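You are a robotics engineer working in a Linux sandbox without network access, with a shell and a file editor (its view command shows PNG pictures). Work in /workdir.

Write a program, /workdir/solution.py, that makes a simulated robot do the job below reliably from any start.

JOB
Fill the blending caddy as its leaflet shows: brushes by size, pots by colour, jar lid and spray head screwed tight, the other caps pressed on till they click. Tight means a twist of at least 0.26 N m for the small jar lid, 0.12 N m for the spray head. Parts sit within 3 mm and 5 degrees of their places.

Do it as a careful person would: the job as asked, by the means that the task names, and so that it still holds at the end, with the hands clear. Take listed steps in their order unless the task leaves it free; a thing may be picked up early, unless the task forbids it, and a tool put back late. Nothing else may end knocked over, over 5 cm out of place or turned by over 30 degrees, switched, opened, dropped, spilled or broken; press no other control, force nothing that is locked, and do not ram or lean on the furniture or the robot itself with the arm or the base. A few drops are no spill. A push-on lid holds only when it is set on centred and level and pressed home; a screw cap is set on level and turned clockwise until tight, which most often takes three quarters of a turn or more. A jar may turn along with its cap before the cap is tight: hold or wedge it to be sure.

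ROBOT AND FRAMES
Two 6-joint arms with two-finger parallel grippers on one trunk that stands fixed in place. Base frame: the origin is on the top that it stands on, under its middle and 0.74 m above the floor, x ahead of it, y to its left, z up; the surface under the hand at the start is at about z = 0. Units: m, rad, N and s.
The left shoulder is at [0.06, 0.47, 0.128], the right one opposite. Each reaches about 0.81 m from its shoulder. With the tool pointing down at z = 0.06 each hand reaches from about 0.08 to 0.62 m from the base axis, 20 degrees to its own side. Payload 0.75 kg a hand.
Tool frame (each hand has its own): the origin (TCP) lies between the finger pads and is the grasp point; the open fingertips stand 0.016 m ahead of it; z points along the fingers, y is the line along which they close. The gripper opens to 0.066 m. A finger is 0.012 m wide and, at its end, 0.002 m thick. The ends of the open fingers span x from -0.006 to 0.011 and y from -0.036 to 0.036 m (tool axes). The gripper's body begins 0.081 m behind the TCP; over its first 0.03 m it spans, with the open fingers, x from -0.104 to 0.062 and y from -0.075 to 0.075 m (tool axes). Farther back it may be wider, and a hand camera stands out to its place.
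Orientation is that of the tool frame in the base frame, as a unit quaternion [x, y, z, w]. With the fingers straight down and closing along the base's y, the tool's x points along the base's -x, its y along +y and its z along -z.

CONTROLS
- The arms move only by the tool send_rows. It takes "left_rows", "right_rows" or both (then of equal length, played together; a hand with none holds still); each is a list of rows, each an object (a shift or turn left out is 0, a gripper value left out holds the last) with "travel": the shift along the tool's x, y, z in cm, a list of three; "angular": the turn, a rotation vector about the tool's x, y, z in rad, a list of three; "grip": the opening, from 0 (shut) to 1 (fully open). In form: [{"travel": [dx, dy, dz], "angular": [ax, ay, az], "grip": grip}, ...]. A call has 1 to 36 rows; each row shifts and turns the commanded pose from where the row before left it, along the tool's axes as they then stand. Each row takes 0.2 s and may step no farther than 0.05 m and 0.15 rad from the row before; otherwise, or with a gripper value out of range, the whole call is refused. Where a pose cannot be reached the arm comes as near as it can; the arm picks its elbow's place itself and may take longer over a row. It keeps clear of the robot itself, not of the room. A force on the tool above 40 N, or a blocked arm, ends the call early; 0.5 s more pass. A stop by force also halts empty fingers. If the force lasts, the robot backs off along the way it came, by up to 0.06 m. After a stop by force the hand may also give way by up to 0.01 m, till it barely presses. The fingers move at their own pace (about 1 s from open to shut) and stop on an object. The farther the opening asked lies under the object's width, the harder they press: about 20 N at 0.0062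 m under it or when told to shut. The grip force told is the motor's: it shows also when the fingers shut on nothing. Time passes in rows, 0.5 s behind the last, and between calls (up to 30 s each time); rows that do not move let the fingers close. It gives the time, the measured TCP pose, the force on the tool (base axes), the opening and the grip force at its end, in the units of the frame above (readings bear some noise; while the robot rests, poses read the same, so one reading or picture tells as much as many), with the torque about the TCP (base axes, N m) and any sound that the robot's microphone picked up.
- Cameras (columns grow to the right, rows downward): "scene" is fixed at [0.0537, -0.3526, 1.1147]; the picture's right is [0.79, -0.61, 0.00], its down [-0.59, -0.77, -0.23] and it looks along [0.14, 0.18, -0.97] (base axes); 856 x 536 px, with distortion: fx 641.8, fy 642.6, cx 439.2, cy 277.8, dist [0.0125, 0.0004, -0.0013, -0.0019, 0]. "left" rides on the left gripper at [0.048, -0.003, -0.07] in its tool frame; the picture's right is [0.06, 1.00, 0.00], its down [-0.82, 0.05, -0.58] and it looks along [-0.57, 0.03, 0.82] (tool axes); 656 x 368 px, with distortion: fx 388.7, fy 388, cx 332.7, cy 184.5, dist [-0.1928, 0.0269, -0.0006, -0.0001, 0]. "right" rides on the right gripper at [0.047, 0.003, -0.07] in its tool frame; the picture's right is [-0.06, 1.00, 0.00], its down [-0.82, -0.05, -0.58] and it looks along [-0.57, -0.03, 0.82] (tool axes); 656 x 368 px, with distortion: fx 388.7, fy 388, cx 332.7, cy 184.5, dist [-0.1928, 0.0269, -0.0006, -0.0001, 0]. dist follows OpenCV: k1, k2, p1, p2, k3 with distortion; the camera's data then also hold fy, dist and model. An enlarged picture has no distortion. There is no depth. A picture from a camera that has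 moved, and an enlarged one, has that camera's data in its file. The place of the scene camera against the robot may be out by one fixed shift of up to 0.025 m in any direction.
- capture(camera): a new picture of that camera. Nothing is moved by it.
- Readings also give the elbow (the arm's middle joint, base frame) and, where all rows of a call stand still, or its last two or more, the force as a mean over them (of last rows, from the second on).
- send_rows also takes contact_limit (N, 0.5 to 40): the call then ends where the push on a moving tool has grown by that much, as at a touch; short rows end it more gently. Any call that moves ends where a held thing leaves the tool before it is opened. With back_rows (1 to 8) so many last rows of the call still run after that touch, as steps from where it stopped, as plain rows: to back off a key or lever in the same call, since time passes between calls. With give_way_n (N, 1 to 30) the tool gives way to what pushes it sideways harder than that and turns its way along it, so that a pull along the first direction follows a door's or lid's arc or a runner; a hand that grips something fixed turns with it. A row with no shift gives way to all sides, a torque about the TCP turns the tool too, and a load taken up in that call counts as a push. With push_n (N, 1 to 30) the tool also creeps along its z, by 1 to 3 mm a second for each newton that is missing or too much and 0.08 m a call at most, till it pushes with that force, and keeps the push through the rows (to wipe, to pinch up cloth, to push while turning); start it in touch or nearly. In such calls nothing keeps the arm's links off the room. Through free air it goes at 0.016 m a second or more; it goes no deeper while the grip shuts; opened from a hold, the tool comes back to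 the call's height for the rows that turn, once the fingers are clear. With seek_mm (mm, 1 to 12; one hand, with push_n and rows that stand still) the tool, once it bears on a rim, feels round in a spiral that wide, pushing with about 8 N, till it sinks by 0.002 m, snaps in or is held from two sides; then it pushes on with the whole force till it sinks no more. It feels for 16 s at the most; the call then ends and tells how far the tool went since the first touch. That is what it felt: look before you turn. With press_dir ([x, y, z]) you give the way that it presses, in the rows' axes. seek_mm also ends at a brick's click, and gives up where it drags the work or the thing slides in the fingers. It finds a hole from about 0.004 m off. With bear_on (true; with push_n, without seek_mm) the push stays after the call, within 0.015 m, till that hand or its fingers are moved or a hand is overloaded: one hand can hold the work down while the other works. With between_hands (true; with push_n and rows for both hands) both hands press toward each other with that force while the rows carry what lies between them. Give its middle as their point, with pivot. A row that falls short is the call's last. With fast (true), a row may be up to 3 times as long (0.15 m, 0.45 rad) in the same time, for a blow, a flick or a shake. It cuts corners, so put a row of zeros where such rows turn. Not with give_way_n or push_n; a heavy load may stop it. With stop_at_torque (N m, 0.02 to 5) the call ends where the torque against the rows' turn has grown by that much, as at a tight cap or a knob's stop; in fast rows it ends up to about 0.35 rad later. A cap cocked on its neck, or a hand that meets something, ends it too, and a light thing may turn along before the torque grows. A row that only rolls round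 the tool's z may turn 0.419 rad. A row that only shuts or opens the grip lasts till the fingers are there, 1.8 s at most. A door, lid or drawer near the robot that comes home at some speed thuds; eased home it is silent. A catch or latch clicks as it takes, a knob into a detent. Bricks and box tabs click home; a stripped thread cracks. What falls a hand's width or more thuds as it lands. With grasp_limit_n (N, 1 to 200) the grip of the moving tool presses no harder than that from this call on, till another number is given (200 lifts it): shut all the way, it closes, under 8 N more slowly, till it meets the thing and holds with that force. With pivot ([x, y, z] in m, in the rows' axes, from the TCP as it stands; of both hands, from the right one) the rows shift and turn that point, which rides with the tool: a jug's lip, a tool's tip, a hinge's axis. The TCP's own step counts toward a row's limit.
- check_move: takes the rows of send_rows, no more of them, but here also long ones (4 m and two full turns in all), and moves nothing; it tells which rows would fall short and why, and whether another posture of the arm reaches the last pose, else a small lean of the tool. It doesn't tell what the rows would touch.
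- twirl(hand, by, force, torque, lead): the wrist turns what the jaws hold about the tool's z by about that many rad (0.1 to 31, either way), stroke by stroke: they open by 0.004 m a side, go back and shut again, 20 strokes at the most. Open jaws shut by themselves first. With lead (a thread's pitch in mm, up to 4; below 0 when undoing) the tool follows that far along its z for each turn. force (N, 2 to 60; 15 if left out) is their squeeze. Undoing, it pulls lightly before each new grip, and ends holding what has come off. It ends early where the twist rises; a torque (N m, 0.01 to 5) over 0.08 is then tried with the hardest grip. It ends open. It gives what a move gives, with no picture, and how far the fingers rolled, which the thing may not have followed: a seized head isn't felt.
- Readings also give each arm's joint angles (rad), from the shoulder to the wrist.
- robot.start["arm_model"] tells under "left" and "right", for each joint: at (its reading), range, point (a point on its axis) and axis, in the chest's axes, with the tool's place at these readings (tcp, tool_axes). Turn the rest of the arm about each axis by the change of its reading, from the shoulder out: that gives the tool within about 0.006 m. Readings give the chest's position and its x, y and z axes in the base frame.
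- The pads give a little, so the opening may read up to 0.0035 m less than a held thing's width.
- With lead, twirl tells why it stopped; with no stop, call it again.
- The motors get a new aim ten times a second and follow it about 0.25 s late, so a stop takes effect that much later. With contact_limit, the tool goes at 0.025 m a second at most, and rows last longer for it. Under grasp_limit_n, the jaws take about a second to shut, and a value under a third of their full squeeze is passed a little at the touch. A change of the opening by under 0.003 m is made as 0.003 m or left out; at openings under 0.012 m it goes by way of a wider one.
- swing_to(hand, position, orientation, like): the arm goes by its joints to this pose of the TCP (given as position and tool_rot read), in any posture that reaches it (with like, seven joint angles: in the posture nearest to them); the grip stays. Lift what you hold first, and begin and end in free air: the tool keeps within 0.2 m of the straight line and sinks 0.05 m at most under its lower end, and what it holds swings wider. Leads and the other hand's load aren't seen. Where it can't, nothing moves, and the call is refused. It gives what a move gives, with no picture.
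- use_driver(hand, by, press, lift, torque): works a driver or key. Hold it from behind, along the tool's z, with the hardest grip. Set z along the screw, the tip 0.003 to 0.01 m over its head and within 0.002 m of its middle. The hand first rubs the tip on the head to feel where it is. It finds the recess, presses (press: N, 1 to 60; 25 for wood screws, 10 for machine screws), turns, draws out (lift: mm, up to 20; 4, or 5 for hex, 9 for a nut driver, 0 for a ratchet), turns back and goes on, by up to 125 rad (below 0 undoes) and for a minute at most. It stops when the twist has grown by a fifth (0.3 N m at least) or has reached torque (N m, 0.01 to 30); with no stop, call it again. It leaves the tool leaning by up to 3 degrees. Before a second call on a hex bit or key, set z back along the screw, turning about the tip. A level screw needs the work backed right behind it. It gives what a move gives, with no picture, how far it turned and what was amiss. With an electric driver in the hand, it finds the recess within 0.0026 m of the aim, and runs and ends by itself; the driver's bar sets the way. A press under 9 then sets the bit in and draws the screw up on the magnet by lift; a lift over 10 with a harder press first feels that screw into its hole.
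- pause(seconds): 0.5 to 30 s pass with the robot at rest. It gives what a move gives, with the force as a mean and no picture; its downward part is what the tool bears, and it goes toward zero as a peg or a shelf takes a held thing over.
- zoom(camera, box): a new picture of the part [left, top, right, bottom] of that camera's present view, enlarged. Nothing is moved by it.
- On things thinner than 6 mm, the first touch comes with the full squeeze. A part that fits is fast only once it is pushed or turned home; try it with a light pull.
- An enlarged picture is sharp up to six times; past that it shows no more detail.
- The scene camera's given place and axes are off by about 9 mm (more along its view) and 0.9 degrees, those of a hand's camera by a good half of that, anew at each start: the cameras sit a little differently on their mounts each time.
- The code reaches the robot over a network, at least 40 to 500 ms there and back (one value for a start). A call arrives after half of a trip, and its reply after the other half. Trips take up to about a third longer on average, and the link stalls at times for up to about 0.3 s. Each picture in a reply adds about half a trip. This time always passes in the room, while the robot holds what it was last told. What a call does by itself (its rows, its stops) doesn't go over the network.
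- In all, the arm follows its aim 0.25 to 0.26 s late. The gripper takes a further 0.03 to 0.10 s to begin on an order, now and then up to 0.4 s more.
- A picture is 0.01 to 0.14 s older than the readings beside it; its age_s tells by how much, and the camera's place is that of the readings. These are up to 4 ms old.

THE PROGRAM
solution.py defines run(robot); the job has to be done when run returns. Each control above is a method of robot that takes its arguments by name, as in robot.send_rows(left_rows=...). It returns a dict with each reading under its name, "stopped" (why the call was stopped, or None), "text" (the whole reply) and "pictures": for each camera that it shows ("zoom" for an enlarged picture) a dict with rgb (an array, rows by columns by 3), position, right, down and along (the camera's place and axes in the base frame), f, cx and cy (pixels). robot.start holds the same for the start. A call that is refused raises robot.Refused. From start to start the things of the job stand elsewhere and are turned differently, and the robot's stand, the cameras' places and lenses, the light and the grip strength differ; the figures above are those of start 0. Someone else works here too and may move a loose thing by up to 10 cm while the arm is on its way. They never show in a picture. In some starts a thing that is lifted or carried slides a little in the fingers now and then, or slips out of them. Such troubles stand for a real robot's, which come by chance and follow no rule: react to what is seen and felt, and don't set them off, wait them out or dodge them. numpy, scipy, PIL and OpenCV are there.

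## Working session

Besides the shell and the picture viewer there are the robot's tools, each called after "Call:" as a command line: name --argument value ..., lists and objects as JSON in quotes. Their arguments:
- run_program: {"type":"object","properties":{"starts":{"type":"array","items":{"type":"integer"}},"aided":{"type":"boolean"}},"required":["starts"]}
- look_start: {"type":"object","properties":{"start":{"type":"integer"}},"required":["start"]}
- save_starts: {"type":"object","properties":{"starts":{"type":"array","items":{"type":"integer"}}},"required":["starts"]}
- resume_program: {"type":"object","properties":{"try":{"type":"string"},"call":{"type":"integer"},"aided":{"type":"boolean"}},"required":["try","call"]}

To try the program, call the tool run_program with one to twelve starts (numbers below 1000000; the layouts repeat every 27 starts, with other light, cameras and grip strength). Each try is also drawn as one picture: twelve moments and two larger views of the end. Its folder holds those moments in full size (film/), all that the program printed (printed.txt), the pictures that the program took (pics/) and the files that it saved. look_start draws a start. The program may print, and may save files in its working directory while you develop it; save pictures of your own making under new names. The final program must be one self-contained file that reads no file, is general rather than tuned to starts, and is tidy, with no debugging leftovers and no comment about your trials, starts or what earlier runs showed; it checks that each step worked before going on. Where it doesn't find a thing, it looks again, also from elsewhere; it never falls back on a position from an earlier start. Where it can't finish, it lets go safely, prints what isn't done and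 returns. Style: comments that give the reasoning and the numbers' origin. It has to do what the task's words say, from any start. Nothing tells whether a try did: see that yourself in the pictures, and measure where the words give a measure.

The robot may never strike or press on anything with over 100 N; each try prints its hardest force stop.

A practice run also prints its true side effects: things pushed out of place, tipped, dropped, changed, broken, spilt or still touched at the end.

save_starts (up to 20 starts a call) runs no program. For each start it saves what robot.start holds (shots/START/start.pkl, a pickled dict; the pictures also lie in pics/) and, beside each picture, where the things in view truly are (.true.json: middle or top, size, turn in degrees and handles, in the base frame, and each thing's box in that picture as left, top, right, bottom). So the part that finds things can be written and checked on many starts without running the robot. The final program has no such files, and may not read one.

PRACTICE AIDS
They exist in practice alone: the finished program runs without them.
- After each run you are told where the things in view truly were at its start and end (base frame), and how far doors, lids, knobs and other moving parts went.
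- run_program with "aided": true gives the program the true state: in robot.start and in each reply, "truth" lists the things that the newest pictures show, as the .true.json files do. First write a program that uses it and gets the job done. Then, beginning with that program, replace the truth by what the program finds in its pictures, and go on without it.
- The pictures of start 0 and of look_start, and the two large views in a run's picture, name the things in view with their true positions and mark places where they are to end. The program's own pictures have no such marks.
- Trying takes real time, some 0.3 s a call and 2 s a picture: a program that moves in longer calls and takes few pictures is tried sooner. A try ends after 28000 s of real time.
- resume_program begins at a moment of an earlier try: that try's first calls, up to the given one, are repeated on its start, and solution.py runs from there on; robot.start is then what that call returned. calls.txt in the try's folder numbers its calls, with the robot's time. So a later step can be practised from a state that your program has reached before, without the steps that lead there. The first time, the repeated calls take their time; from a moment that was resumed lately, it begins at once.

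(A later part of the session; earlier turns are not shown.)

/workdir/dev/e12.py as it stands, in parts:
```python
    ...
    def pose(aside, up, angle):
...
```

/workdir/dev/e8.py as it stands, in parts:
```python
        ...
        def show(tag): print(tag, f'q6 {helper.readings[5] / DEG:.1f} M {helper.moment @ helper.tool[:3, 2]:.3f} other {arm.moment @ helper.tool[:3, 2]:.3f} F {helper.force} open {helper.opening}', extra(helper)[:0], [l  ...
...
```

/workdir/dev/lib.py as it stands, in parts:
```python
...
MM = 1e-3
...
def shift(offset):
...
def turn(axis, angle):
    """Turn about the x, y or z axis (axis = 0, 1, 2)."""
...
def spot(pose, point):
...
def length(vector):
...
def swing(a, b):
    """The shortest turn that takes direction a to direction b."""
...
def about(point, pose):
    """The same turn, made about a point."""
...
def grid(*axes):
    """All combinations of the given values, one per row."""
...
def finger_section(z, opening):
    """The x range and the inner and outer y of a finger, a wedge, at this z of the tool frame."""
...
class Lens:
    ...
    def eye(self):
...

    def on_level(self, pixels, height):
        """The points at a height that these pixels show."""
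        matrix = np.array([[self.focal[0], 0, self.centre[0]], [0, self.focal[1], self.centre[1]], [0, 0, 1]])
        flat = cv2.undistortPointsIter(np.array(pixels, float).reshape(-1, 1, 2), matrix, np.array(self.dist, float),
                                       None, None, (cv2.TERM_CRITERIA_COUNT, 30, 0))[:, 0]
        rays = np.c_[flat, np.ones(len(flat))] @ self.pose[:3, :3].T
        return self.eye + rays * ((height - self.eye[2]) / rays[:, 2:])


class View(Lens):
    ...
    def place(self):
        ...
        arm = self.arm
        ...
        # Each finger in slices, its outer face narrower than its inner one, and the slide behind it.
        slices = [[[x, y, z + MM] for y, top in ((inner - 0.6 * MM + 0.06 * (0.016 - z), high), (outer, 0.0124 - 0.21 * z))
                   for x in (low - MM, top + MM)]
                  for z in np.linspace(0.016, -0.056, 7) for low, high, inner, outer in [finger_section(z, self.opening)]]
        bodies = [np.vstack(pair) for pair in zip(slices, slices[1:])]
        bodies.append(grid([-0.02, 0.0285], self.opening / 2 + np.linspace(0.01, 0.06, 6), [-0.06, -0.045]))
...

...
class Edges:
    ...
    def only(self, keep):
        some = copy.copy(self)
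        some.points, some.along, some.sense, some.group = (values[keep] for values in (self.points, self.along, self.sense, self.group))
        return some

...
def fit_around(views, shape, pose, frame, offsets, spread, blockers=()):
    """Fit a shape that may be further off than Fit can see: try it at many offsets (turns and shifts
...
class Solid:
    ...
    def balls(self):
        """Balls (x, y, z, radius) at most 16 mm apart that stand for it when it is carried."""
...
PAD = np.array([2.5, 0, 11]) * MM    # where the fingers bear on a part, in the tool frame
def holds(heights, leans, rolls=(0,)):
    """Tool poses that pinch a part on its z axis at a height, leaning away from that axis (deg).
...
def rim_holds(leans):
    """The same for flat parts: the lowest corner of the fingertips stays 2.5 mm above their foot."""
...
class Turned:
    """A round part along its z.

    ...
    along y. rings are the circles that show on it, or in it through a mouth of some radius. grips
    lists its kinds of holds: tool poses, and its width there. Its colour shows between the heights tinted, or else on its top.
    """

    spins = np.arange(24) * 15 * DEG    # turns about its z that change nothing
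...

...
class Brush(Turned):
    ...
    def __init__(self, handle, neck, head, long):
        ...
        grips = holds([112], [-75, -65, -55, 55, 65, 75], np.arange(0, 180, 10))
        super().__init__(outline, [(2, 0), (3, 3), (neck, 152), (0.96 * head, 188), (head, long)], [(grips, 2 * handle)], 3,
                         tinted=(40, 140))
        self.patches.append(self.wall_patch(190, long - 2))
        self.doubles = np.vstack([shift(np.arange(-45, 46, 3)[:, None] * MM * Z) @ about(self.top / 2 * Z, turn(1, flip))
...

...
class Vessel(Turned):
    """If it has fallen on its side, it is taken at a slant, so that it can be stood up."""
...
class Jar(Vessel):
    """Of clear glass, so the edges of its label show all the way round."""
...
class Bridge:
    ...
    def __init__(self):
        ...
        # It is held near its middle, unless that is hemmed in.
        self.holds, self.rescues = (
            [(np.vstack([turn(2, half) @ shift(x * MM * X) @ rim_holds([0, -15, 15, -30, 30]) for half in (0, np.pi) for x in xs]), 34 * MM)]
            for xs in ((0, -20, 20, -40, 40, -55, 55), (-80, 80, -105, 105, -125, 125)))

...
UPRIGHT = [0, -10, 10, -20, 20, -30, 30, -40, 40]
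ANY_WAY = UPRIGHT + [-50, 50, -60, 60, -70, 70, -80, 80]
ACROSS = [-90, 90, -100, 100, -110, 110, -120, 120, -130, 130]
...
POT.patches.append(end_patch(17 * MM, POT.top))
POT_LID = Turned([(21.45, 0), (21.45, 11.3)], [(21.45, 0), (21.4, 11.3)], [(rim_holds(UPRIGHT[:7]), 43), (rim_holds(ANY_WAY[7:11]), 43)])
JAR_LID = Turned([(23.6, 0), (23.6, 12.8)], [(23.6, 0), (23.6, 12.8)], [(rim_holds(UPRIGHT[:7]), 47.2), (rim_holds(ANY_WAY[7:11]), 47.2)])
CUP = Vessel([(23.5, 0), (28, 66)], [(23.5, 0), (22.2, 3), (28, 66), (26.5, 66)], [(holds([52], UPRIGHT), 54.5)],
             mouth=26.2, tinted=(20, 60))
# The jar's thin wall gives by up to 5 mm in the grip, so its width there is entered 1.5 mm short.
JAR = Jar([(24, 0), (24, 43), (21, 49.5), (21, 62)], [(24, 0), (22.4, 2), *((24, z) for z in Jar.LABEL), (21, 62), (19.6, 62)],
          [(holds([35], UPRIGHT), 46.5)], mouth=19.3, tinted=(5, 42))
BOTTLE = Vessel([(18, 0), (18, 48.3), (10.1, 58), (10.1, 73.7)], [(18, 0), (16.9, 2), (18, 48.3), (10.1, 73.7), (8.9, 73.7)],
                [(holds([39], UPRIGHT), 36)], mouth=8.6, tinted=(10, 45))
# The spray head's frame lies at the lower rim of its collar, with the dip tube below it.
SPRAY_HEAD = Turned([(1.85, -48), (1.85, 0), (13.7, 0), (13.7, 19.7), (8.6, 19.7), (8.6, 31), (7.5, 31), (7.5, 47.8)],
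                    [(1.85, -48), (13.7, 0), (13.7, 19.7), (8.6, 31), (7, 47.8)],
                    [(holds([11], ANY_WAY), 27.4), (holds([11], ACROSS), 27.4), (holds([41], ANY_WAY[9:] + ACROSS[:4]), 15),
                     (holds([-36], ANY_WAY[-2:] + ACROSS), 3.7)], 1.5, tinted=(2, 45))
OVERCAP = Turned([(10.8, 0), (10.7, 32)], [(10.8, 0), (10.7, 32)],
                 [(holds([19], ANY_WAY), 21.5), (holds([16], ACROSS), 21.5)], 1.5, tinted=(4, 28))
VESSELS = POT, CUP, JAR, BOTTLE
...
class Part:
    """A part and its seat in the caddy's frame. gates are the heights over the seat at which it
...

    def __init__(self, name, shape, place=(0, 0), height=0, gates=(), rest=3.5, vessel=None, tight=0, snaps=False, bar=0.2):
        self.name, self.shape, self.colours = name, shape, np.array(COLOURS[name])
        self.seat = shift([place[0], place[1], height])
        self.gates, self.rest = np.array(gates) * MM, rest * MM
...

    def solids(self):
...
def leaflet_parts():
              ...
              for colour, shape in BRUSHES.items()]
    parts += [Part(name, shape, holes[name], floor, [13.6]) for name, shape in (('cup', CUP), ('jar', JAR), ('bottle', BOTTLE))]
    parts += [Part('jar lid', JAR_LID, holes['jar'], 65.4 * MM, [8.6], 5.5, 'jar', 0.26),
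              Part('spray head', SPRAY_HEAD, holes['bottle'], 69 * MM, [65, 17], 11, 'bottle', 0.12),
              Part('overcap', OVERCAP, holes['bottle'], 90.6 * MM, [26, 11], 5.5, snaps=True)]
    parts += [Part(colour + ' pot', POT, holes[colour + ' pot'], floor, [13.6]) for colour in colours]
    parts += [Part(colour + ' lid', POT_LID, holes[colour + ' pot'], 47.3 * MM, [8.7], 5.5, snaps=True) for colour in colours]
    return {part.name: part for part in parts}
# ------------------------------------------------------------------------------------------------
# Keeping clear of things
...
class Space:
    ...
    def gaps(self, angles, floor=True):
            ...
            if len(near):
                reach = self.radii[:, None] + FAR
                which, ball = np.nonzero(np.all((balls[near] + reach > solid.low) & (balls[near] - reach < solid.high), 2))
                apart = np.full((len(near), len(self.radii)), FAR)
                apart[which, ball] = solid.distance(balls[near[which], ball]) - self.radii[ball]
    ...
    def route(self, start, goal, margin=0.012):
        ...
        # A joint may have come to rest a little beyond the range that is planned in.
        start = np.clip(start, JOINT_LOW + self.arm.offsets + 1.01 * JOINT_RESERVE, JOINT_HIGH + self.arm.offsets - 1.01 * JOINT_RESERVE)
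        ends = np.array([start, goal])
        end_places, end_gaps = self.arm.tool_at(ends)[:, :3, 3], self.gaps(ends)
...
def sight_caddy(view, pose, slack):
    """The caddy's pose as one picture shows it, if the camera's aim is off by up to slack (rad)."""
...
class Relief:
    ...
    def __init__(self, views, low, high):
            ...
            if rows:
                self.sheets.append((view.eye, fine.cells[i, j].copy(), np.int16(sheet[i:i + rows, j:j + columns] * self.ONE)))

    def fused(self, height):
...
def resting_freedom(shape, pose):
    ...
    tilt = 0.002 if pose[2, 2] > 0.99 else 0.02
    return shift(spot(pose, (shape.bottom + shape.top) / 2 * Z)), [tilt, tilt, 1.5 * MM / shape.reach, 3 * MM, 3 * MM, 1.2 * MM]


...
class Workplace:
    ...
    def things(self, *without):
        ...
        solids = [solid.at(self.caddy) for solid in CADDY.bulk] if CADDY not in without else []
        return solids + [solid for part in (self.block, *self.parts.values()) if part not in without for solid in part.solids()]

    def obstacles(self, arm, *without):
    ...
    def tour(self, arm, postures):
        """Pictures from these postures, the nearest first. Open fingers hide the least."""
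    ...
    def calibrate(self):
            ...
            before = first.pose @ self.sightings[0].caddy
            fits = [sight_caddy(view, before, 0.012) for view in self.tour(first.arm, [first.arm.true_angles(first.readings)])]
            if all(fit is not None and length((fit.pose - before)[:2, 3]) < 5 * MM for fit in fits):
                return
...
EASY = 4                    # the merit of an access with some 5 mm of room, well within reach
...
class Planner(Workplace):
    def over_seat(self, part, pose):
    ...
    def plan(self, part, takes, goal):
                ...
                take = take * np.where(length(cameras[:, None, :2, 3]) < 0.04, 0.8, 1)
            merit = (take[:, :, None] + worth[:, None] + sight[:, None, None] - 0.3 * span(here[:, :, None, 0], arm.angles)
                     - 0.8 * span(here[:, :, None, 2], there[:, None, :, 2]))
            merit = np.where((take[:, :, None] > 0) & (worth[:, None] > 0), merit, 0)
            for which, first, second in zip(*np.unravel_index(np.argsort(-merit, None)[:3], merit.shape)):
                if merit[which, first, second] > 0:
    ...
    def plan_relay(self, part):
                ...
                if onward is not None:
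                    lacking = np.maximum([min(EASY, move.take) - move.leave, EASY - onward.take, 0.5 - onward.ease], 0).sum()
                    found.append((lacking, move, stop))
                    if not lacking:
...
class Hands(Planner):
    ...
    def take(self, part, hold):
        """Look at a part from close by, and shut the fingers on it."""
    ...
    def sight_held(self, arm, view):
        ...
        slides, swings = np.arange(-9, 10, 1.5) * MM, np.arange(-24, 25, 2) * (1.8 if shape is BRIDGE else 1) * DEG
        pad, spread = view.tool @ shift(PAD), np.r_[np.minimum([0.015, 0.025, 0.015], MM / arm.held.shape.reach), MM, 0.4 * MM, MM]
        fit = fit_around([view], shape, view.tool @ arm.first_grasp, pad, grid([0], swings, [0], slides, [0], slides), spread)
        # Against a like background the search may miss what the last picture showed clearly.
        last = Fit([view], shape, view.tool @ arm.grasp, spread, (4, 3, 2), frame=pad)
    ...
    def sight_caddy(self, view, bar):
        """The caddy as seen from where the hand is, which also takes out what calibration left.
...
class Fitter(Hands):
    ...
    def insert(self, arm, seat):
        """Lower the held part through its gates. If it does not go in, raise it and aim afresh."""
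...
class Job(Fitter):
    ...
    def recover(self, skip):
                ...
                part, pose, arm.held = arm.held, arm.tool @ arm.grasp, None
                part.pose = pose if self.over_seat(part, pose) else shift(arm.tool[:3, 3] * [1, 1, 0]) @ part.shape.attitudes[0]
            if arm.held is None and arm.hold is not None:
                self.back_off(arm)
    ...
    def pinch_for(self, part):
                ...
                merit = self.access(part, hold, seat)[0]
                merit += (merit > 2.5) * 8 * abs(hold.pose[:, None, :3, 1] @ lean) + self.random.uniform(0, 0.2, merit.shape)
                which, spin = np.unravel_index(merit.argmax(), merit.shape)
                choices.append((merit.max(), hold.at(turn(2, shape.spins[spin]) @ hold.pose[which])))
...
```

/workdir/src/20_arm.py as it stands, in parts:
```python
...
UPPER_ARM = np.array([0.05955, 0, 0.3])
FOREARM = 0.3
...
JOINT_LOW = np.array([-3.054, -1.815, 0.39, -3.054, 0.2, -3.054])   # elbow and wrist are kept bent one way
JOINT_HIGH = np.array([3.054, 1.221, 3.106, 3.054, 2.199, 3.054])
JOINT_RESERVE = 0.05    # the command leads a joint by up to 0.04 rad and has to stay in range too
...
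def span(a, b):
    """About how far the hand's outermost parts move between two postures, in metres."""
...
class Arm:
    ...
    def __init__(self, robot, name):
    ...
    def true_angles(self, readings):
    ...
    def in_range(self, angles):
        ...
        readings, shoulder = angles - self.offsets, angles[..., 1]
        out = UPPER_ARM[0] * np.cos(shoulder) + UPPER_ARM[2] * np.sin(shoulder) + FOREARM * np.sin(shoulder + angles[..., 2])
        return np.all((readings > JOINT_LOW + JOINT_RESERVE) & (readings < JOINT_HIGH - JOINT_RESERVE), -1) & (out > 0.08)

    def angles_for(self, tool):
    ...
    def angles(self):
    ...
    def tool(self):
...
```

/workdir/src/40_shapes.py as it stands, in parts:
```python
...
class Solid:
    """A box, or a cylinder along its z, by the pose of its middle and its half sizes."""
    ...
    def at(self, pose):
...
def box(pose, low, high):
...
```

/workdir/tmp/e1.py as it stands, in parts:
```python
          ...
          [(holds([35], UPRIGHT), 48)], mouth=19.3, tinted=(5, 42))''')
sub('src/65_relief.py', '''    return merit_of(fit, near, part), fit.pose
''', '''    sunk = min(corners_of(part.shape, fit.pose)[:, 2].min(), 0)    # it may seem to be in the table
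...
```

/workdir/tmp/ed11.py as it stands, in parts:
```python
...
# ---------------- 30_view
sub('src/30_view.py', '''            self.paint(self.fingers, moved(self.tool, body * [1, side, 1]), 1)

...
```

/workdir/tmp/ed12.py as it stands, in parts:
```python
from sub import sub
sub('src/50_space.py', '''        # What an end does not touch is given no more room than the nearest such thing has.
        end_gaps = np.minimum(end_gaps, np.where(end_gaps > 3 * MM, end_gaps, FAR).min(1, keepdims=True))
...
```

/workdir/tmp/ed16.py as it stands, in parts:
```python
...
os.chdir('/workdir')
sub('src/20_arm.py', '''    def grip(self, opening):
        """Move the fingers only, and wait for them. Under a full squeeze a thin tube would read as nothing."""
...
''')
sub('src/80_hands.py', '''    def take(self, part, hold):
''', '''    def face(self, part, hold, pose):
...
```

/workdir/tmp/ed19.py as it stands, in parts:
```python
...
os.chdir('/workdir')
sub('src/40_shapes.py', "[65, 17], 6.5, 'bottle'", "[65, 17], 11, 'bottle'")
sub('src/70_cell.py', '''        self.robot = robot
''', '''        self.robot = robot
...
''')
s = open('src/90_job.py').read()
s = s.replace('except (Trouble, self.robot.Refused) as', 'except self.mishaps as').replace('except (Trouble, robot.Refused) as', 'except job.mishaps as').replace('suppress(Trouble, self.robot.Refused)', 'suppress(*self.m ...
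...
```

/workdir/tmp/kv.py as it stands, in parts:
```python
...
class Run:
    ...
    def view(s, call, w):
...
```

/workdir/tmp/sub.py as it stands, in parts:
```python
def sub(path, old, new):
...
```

```bash
cd /workdir; cp -r src tmp/src_c18a; python3 - <<'E'
import sys; sys.path.insert(0,'tmp')
from sub import sub
sub('src/20_arm.py', """        out = UPPER_ARM[0] * np.cos(shoulder) + UPPER_ARM[2] * np.sin(shoulder) + FOREARM * np.sin(shoulder + angles[..., 2])
        return np.all((readings > JOINT_LOW + JOINT_RESERVE) & (readings < JOINT_HIGH - JOINT_RESERVE), -1) & (out > 0.08)
""", """        out = (UPPER_ARM[0] * np.cos(shoulder) + UPPER_ARM[2] * np.sin(shoulder)
               + FOREARM * np.sin(shoulder + angles[..., 2]))
        inside = (readings > JOINT_LOW + JOINT_RESERVE) & (readings < JOINT_HIGH - JOINT_RESERVE)
        return inside.all(-1) & (out > 0.08)
""")
sub('src/30_view.py', '''
    def on_level(self, pixels, height):
        """The points at a height that these pixels show."""
        matrix = np.array([[self.focal[0], 0, self.centre[0]], [0, self.focal[1], self.centre[1]], [0, 0, 1]])
        flat = cv2.undistortPointsIter(np.array(pixels, float).reshape(-1, 1, 2), matrix, np.array(self.dist, float),
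                                       None, None, (cv2.TERM_CRITERIA_COUNT, 30, 0))[:, 0]
        rays = np.c_[flat, np.ones(len(flat))] @ self.pose[:3, :3].T
        return self.eye + rays * ((height - self.eye[2]) / rays[:, 2:])
''', '')
sub('src/30_view.py', """        slices = [[[x, y, z + MM] for y, top in ((inner - 0.6 * MM + 0.06 * (0.016 - z), high), (outer, 0.0124 - 0.21 * z))
                   for x in (low - MM, top + MM)]
                  for z in np.linspace(0.016, -0.056, 7) for low, high, inner, outer in [finger_section(z, self.opening)]]
""", """        slices = []
        for z in np.linspace(0.016, -0.056, 7):
            low, high, inner, outer = finger_section(z, self.opening)
            faces = (inner - 0.6 * MM + 0.06 * (0.016 - z), high), (outer, 0.0124 - 0.21 * z)
            slices.append([[x, y, z + MM] for y, top in faces for x in (low - MM, top + MM)])
""")
sub('src/30_view.py', """        some.points, some.along, some.sense, some.group = (values[keep] for values in (self.points, self.along, self.sense, self.group))
""", """        some.points, some.along = self.points[keep], self.along[keep]
        some.sense, some.group = self.sense[keep], self.group[keep]
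""")
sub('src/40_shapes.py', """    lists its kinds of holds: tool poses, and its width there. Its colour shows between the heights tinted, or else on its top.
""", """    lists its kinds of holds: tool poses, and its width there. Its colour shows between the heights
    tinted, or else on its top.
""")
sub('src/40_shapes.py', """        super().__init__(outline, [(2, 0), (3, 3), (neck, 152), (0.96 * head, 188), (head, long)], [(grips, 2 * handle)], 3,
                         tinted=(40, 140))
""", """        rings = [(2, 0), (3, 3), (neck, 152), (0.96 * head, 188), (head, long)]
        super().__init__(outline, rings, [(grips, 2 * handle)], 3, tinted=(40, 140))
""")
sub('src/40_shapes.py', """        self.holds, self.rescues = (
            [(np.vstack([turn(2, half) @ shift(x * MM * X) @ rim_holds([0, -15, 15, -30, 30]) for half in (0, np.pi) for x in xs]), 34 * MM)]
""", """        across = rim_holds([0, -15, 15, -30, 30])
        self.holds, self.rescues = (
            [(np.vstack([turn(2, half) @ shift(x * MM * X) @ across for half in (0, np.pi) for x in xs]), 34 * MM)]
""")
sub('src/40_shapes.py', """POT_LID = Turned([(21.45, 0), (21.45, 11.3)], [(21.45, 0), (21.4, 11.3)], [(rim_holds(UPRIGHT[:7]), 43), (rim_holds(ANY_WAY[7:11]), 43)])
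JAR_LID = Turned([(23.6, 0), (23.6, 12.8)], [(23.6, 0), (23.6, 12.8)], [(rim_holds(UPRIGHT[:7]), 47.2), (rim_holds(ANY_WAY[7:11]), 47.2)])
""", """POT_LID = Turned([(21.45, 0), (21.45, 11.3)], [(21.45, 0), (21.4, 11.3)],
                 [(rim_holds(UPRIGHT[:7]), 43), (rim_holds(ANY_WAY[7:11]), 43)])
JAR_LID = Turned([(23.6, 0), (23.6, 12.8)], [(23.6, 0), (23.6, 12.8)],
                 [(rim_holds(UPRIGHT[:7]), 47.2), (rim_holds(ANY_WAY[7:11]), 47.2)])
""")
sub('src/40_shapes.py', """JAR = Jar([(24, 0), (24, 43), (21, 49.5), (21, 62)], [(24, 0), (22.4, 2), *((24, z) for z in Jar.LABEL), (21, 62), (19.6, 62)],
          [(holds([35], UPRIGHT), 46.5)], mouth=19.3, tinted=(5, 42))
BOTTLE = Vessel([(18, 0), (18, 48.3), (10.1, 58), (10.1, 73.7)], [(18, 0), (16.9, 2), (18, 48.3), (10.1, 73.7), (8.9, 73.7)],
""", """JAR = Jar([(24, 0), (24, 43), (21, 49.5), (21, 62)],
          [(24, 0), (22.4, 2), *((24, z) for z in Jar.LABEL), (21, 62), (19.6, 62)],
          [(holds([35], UPRIGHT), 46.5)], mouth=19.3, tinted=(5, 42))
BOTTLE = Vessel([(18, 0), (18, 48.3), (10.1, 58), (10.1, 73.7)],
                [(18, 0), (16.9, 2), (18, 48.3), (10.1, 73.7), (8.9, 73.7)],
""")
sub('src/40_shapes.py', """                    [(holds([11], ANY_WAY), 27.4), (holds([11], ACROSS), 27.4), (holds([41], ANY_WAY[9:] + ACROSS[:4]), 15),
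                     (holds([-36], ANY_WAY[-2:] + ACROSS), 3.7)], 1.5, tinted=(2, 45))
""", """                    [(holds([11], ANY_WAY), 27.4), (holds([11], ACROSS), 27.4),
                     (holds([41], ANY_WAY[9:] + ACROSS[:4]), 15), (holds([-36], ANY_WAY[-2:] + ACROSS), 3.7)],
                    1.5, tinted=(2, 45))
""")
sub('src/40_shapes.py', """    def __init__(self, name, shape, place=(0, 0), height=0, gates=(), rest=3.5, vessel=None, tight=0, snaps=False, bar=0.2):
""", """    def __init__(self, name, shape, place=(0, 0), height=0, gates=(), rest=3.5, vessel=None, tight=0,
                 snaps=False, bar=0.2):
""")
sub('src/40_shapes.py', """    parts += [Part(name, shape, holes[name], floor, [13.6]) for name, shape in (('cup', CUP), ('jar', JAR), ('bottle', BOTTLE))]
""", """    parts += [Part(name, shape, holes[name], floor, [13.6])
              for name, shape in (('cup', CUP), ('jar', JAR), ('bottle', BOTTLE))]
""")
sub('src/40_shapes.py', """    parts += [Part(colour + ' lid', POT_LID, holes[colour + ' pot'], 47.3 * MM, [8.7], 5.5, snaps=True) for colour in colours]
""", """    parts += [Part(colour + ' lid', POT_LID, holes[colour + ' pot'], 47.3 * MM, [8.7], 5.5, snaps=True)
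              for colour in colours]
""")
sub('src/50_space.py', """                which, ball = np.nonzero(np.all((balls[near] + reach > solid.low) & (balls[near] - reach < solid.high), 2))
""", """                overlaps = (balls[near] + reach > solid.low) & (balls[near] - reach < solid.high)
                which, ball = np.nonzero(overlaps.all(2))
""")
sub('src/50_space.py', """        start = np.clip(start, JOINT_LOW + self.arm.offsets + 1.01 * JOINT_RESERVE, JOINT_HIGH + self.arm.offsets - 1.01 * JOINT_RESERVE)
""", """        reserve = 1.01 * JOINT_RESERVE
        start = np.clip(start, JOINT_LOW + self.arm.offsets + reserve, JOINT_HIGH + self.arm.offsets - reserve)
""")
sub('src/65_relief.py', """                self.sheets.append((view.eye, fine.cells[i, j].copy(), np.int16(sheet[i:i + rows, j:j + columns] * self.ONE)))
""", """                filled = np.int16(sheet[i:i + rows, j:j + columns] * self.ONE)
                self.sheets.append((view.eye, fine.cells[i, j].copy(), filled))
""")
sub('src/65_relief.py', """    return shift(spot(pose, (shape.bottom + shape.top) / 2 * Z)), [tilt, tilt, 1.5 * MM / shape.reach, 3 * MM, 3 * MM, 1.2 * MM]
""", """    middle = spot(pose, (shape.bottom + shape.top) / 2 * Z)
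    return shift(middle), [tilt, tilt, 1.5 * MM / shape.reach, 3 * MM, 3 * MM, 1.2 * MM]
""")
sub('src/70_cell.py', """        return solids + [solid for part in (self.block, *self.parts.values()) if part not in without for solid in part.solids()]
""", """        parts = [part for part in (self.block, *self.parts.values()) if part not in without]
        return solids + [solid for part in parts for solid in part.solids()]
""")
sub('src/70_cell.py', """            fits = [sight_caddy(view, before, 0.012) for view in self.tour(first.arm, [first.arm.true_angles(first.readings)])]
""", """            views = self.tour(first.arm, [first.arm.true_angles(first.readings)])
            fits = [sight_caddy(view, before, 0.012) for view in views]
""")
sub('src/80_hands.py', """            merit = (take[:, :, None] + worth[:, None] + sight[:, None, None] - 0.3 * span(here[:, :, None, 0], arm.angles)
                     - 0.8 * span(here[:, :, None, 2], there[:, None, :, 2]))
""", """            merit = (take[:, :, None] + worth[:, None] + sight[:, None, None]
                     - 0.3 * span(here[:, :, None, 0], arm.angles)
                     - 0.8 * span(here[:, :, None, 2], there[:, None, :, 2]))
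""")
sub('src/80_hands.py', """                    lacking = np.maximum([min(EASY, move.take) - move.leave, EASY - onward.take, 0.5 - onward.ease], 0).sum()
""", """                    lacks = min(EASY, move.take) - move.leave, EASY - onward.take, 0.5 - onward.ease
                    lacking = np.maximum(lacks, 0).sum()
""")
sub('src/80_hands.py', """        pad, spread = view.tool @ shift(PAD), np.r_[np.minimum([0.015, 0.025, 0.015], MM / arm.held.shape.reach), MM, 0.4 * MM, MM]
        fit = fit_around([view], shape, view.tool @ arm.first_grasp, pad, grid([0], swings, [0], slides, [0], slides), spread)
""", """        pad, steps = view.tool @ shift(PAD), grid([0], swings, [0], slides, [0], slides)
        spread = np.r_[np.minimum([0.015, 0.025, 0.015], MM / arm.held.shape.reach), MM, 0.4 * MM, MM]
        fit = fit_around([view], shape, view.tool @ arm.first_grasp, pad, steps, spread)
""")
sub('src/90_job.py', """                part.pose = pose if self.over_seat(part, pose) else shift(arm.tool[:3, 3] * [1, 1, 0]) @ part.shape.attitudes[0]
""", """                below = shift(arm.tool[:3, 3] * [1, 1, 0]) @ part.shape.attitudes[0]
                part.pose = pose if self.over_seat(part, pose) else below
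""")
sub('src/90_job.py', """                merit += (merit > 2.5) * 8 * abs(hold.pose[:, None, :3, 1] @ lean) + self.random.uniform(0, 0.2, merit.shape)
""", """                along = abs(hold.pose[:, None, :3, 1] @ lean)
                merit += (merit > 2.5) * 8 * along + self.random.uniform(0, 0.2, merit.shape)
""")
E
awk 'length>120{print FILENAME":"FNR": "$0}' src/*.py; grep -n "def fit_around" -A14 src/*.py; grep -rn "on_level" dev/*.py tmp/dry.py | grep -v lib.py
```

```text
src/40_shapes.py:73:     return Solid(shift((start + end) / 2) @ swing(Z, end - start + 1e-9), [radius, radius, length(end - start) / 2], True)
src/40_shapes.py:189:         self.doubles = np.vstack([shift(np.arange(-45, 46, 3)[:, None] * MM * Z) @ about(self.top / 2 * Z, turn(1, flip))
src/40_shapes.py:390:     'purple pot': [(-1.05, -1.35, -0.65), (-0.62, -1.01, -0.06)], 'blue pot': [(-1.5, -1.2, -0.38), (-1.12, -0.66, 0.21)],
src/65_relief.py:22:             sheet = cv2.GaussianBlur((np.dstack([cosine, sine, seen]) * weight[..., None]).astype(np.float32), (0, 0), 1)
src/70_cell.py:35:         solids = [box(world, [-1, -1.5, -1], [1.5, self.wall, 1]), box(world, [self.back_wall, -1.5, -1], [1.5, 1.5, 1]),
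src/70_cell.py:209:         """Look at the caddy from many postures of each arm, and calibrate them by it. It gives the first picture used."""
src/70_cell.py:335:         blockers = [solid.at(carry) if part.seated else solid for part in self.parts.values() for solid in part.solids()]
src/90_job.py:222:                 raise (Unscrewed if helper.opening < 6 * MM else Trouble)(f'the {helper.name} hand found no foot to hold')
src/30_view.py:225:def fit_around(views, shape, pose, frame, offsets, spread, blockers=()):
src/30_view.py-226-    """Fit a shape that may be further off than Fit can see: try it at many offsets (turns and shifts
src/30_view.py-227-    in a frame) and refine the likeliest. Another pose has to match clearly better than the given one."""
src/30_view.py-228-    poses = frame @ twist(offsets) @ inverse(frame) @ pose
src/30_view.py-229-    ends = moved(poses, np.array([shape.bottom * Z, shape.top * Z, 0.02 * X]))
src/30_view.py-230-    scores = sum(score_poses(view, open_edges(view, shape, pose, blockers), poses, 3, 0.5) for view in views)
src/30_view.py-231-    costs = 0.1 * length(offsets / (abs(offsets).max(0) + 1e-9))    # small offsets are the likelier ones
src/30_view.py-232-    scores -= 2 * abs(scores.max()) * costs
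src/30_view.py-233-    best = Fit(views, shape, pose, spread, (10, 6, 4, 3, 2), blockers=blockers, frame=frame)
src/30_view.py-234-    least, bar = best.count + 2, best.share + 0.1
src/30_view.py-235-    for _ in range(3):
src/30_view.py-236-        index = scores.argmax()
src/30_view.py-237-        scores[length(ends - ends[index]).max(1) < 4 * MM] = -np.inf
src/30_view.py-238-        fit = Fit(views, shape, poses[index], 2 * np.array(spread), (6, 4, 3, 2), blockers=blockers, frame=frame)
src/30_view.py-239-        if fit.count > least and fit.share - costs[index] > bar:
dev/e3.py:6:    things = {'jar lid': (V[3].on_level([209, 255], .014)[0] * [1, 1, .5], .04), 'bottle': (T['small mist bottle'], .05), 'jar': (T['small retarder jar'], .05),
dev/e3.py:8:              'spray': (V[10].on_level([437, 140], .036)[0], .055), 'block': (V[9].on_level([253, 203], .055)[0] * [1, 1, .5], .05),
dev/e3.py:9:              'overcap': (V[9].on_level([376, 259], .01)[0], .03), 'cup': (T['rinse cup'], .05),
dev/s0.py:11:    P['blue lid'].pose = shift(V[5].on_level(np.array([170, 166]) / .75, .011)[0] * [1, 1, 0])
dev/s0.py:12:    P['purple lid'].pose = shift(V[4].on_level(np.array([210, 66]) / .75, .011)[0] * [1, 1, 0])
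```

```bash
cd /workdir; python3 - <<'E'
import sys; sys.path.insert(0,'tmp')
from sub import sub
sub('src/40_shapes.py', """    return Solid(shift((start + end) / 2) @ swing(Z, end - start + 1e-9), [radius, radius, length(end - start) / 2], True)
""", """    pose = shift((start + end) / 2) @ swing(Z, end - start + 1e-9)
    return Solid(pose, [radius, radius, length(end - start) / 2], True)
""")
sub('src/40_shapes.py', """    'purple pot': [(-1.05, -1.35, -0.65), (-0.62, -1.01, -0.06)], 'blue pot': [(-1.5, -1.2, -0.38), (-1.12, -0.66, 0.21)],
""", """    'purple pot': [(-1.05, -1.35, -0.65), (-0.62, -1.01, -0.06)],
    'blue pot': [(-1.5, -1.2, -0.38), (-1.12, -0.66, 0.21)],
""")
sub('src/65_relief.py', """            sheet = cv2.GaussianBlur((np.dstack([cosine, sine, seen]) * weight[..., None]).astype(np.float32), (0, 0), 1)
""", """            sheet = cv2.GaussianBlur(np.float32(np.dstack([cosine, sine, seen]) * weight[..., None]), (0, 0), 1)
""")
sub('src/70_cell.py', '''        """Look at the caddy from many postures of each arm, and calibrate them by it. It gives the first picture used."""
''', '''        """Look at the caddy from many postures of each arm, and calibrate them by it. It gives the
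        first picture used."""
''')
sub('src/90_job.py', """                raise (Unscrewed if helper.opening < 6 * MM else Trouble)(f'the {helper.name} hand found no foot to hold')
""", """                mishap = Unscrewed if helper.opening < 6 * MM else Trouble
                raise mishap(f'the {helper.name} hand found no foot to hold')
""")
E
sed -n 188,193p src/40_shapes.py; sed -n 32,40p src/70_cell.py; sed -n 333,339p src/70_cell.py
```

```text
        super().__init__(outline, rings, [(grips, 2 * handle)], 3, tinted=(40, 140))
        self.patches.append(self.wall_patch(190, long - 2))
        self.doubles = np.vstack([shift(np.arange(-45, 46, 3)[:, None] * MM * Z) @ about(self.top / 2 * Z, turn(1, flip))
                                  for flip in (0, np.pi)])
        # On its rack; on the table, half off the rack or across other brushes.
        self.attitudes, *self.falls = (yaws(2) @ self.lying(*how) for how in ((19.5, 1.5), (7.5, 0), (15, 7), (31, 0)))
        """The fixed things in the arms' way: the walls with the towel rail, and the robot's mast and
        arm bases. Those are 15 to 20 mm larger than they look, since the robot stops that far from itself."""
        world = np.eye(4)
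        solids = [box(world, [-1, -1.5, -1], [1.5, self.wall, 1]), box(world, [self.back_wall, -1.5, -1], [1.5, 1.5, 1]),
                  rod([0.005, self.wall + 0.07, 0.366], [-0.5, self.wall + 0.07, 0.366], 0.01),
                  rod([0, 0, 0], [0, 0, 0.08], 0.07), rod([0, 0, 0.03], [-0.15, 0, 0.55], 0.045),
                  rod([-0.11, 0, 0.56], [-0.11, 0, 0.78], 0.09)]
        for arm in self.arms:
            solids += [box(arm.shoulder, [-0.2, -0.125, -0.128], [0, 0.125, -0.045]),
    def fit_caddy(self, views, pose):
        """The caddy near a pose, with what stands in it."""
        carry = pose @ inverse(self.caddy)
        blockers = [solid.at(carry) if part.seated else solid for part in self.parts.values() for solid in part.solids()]
        return Fit(views, CADDY, pose, [1e-4, 1e-4, 0.02, 3 * MM, 3 * MM, 0.4 * MM], (10, 6, 4, 3, 2), blockers)

    def find_caddy(self):
```

```bash
cd /workdir; python3 - <<'E'
import sys; sys.path.insert(0,'tmp')
from sub import sub
sub('src/40_shapes.py', """        self.doubles = np.vstack([shift(np.arange(-45, 46, 3)[:, None] * MM * Z) @ about(self.top / 2 * Z, turn(1, flip))
                                  for flip in (0, np.pi)])
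""", """        slides = shift(np.arange(-45, 46, 3)[:, None] * MM * Z)
        self.doubles = np.vstack([slides @ about(self.top / 2 * Z, turn(1, flip)) for flip in (0, np.pi)])
""")
sub('src/70_cell.py', """        solids = [box(world, [-1, -1.5, -1], [1.5, self.wall, 1]), box(world, [self.back_wall, -1.5, -1], [1.5, 1.5, 1]),
""", """        solids = [box(world, [-1, -1.5, -1], [1.5, self.wall, 1]),
                  box(world, [self.back_wall, -1.5, -1], [1.5, 1.5, 1]),
""")
sub('src/70_cell.py', """        blockers = [solid.at(carry) if part.seated else solid for part in self.parts.values() for solid in part.solids()]
""", """        blockers = [solid.at(carry) if part.seated else solid
                    for part in self.parts.values() for solid in part.solids()]
""")
E
awk 'length>120{print FILENAME":"FNR": "$0}' src/*.py; python3 build.py; cat tmp/dry.py | head -80; cd tmp; time OMP_NUM_THREADS=1 python3 dry.py 9 2>&1 | tail -30
```

```text
from ortho import *
import lib
class Fake:
    class Refused(Exception): pass
STATE={}
def put(arm,angles):
    r=angles-arm.offsets
    for _ in range(3): r=r+angles-arm.true_angles(r)
    arm.readings=r; arm.goal=angles
def follow(self,*legs,speed=1.,opening=None,load=None,free=True):
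    STATE['t']+=.2*sum(len(self.timed(l,speed)) for l in legs)+.7; put(self,legs[-1][-1])
    if opening is not None: self.opening=opening
def guide(self,pose,touching=False,load=None):
    a=self.angles_for(pose)
    if np.isnan(a).any(): raise Trouble('end of reach')
    put(self,a); return 0
def grip(self,o,force=0): self.opening=o if o else self.hold.width-.001
Arm.follow,Arm.guide,Arm.grip,Arm.take_hold=follow,guide,grip,lambda s:None
def roll(self,a): self.readings=self.readings+a*np.eye(6)[5]; return 0
Arm.roll=roll
def lean(h): return np.degrees(np.arctan2(-h.pose[2,0],-h.pose[2,2]))
class Dry(Job):
    def picture(self,arm): return None
    def sight_part(self,v,part): return part.pose
    def sight_held(self,arm,v): return 1
    def find_caddy(self): self.jostled=False
    def fit_caddy(self,v,p): return type('F',(),dict(count=0,share=0))
    def sight_caddy(self,v,bar): return self.caddy
    def sight_brush(self,part):
        self.look_down_on(spot(self.seat_of(part),part.shape.top*Z)); k=part.name,self.parts['white lid'].seated
        part.askew=k not in STATE; STATE[k]=1
        if part.askew: part.pose=self.seat_of(part)@part.shape.leaning(.007*circle(16)[self.random.integers(16)])@turn(2,self.random.uniform(-.2,.2))
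    def seen_seated(self,views,part,bar): return True
    def calibrate(self): pass
    def take_stock(self): pass
    def sight_foot(self,h,v,p): return p
    def search(self,part): part.lost=False
    def descend(self,arm,tool,touch,passed=-np.inf):
        h=max(passed-.001,0); arm.guide(shift(h*Z)@tool); return h
    def press(self,arm,tool): arm.held.snaps=False
    def twist_tight(self,arm,helper):
        helper.hold=Hold(helper,None,arm.held.shape.foot,FULL_OPENING); self.centre_on_foot(helper,arm.tool@arm.grasp); self.back_off(helper); return 1
    def join_vessel(self,arm):
        cap,vessel=arm.held,self.parts[arm.held.vessel]; lower=shift(-CAPPED[cap.shape].height*Z)
        cap.join(self.parts.pop(vessel.name)); arm.hold,arm.origin=arm.hold.at(inverse(lower)@arm.hold.pose),vessel.pose; arm.first_grasp=arm.grasp=arm.grasp@lower
    def take(self,part,hold):
        arm=super().take(part,hold); r=Space(arm,self.obstacles(arm,part),hold.opening).room(arm.angles,floor=False)
        self.note_=f'{part.name}:{arm.name[0]}{lean(hold):.0f}'+('g' if hold.gap<.005 else '')+(f'w{hold.width*1e3:.0f}' if hold.width!=part.shape.holds[0][1] else '')+(f'({r*1e3:.0f})' if r<.005 else ''); self.flag=r<.005
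        return arm
    def release(self,arm,pose):
        part=arm.held; r=Space(arm,self.obstacles(arm,part),arm.hold.opening).room(arm.angles,floor=False); e=arm.ease(arm.angles); seat=self.over_seat(part,pose) and np.cos(heading((inverse(self.seat_of(part))@pose)[:3,0])-part.shape.spins).max()>.99
        if self.flag or not seat or r<.005 or e<.5 or VERB: OUT.append(self.note_+('' if seat else '>S')+(f'[{r*1e3:.0f}]' if r<.005 else '')+(f'e{e:.1f}' if e<.5 else ''))
        super().release(arm,pose)
VERB='-v' in sys.argv
def state(n):
    w=undump(f'/workdir/data/s{n}.pkl',Fake); w.__class__=Dry; w.robot=Fake; w.jostled=False; w.mishaps=(Trouble,); Part.bar=.2; Part.askew=False; w.random=np.random.default_rng(1); STATE.clear(); STATE['t']=0
    return w
if __name__=='__main__':
  for n in map(int,[a for a in sys.argv[1:] if a!='-v']):
    w=state(n); OUT=[]; t=time.time(); lib.print=lambda s:OUT.append('!'+s) if '!'+s not in OUT else None
    B=[p for p in w.parts.values() if 'brush' in p.name]
    try: w.prepare(); w.fill([w.parts['bridge'],*B]); OUT.append('|'); w.straighten(B); OUT.append('|'); w.fill(); OUT.append('|'); w.straighten(B)
    except Trouble as e: OUT.append('FAIL')
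    except Exception: traceback.print_exc()
    print(n,f'cpu {time.time()-t:.0f} mv {STATE["t"]:.0f}',' '.join(OUT),flush=True)
else: OUT=[]
9 cpu 50 mv 690 black brush:r-55>S blue brush:r-75>S | | jar lid:l30>S !The closed jar is tight: 1.00 N m. !The closed bottle is tight: 1.00 N m. spray head:r-60(2)[5] |
real	0m50.872s
user	0m49.410s
sys	0m1.081s
```

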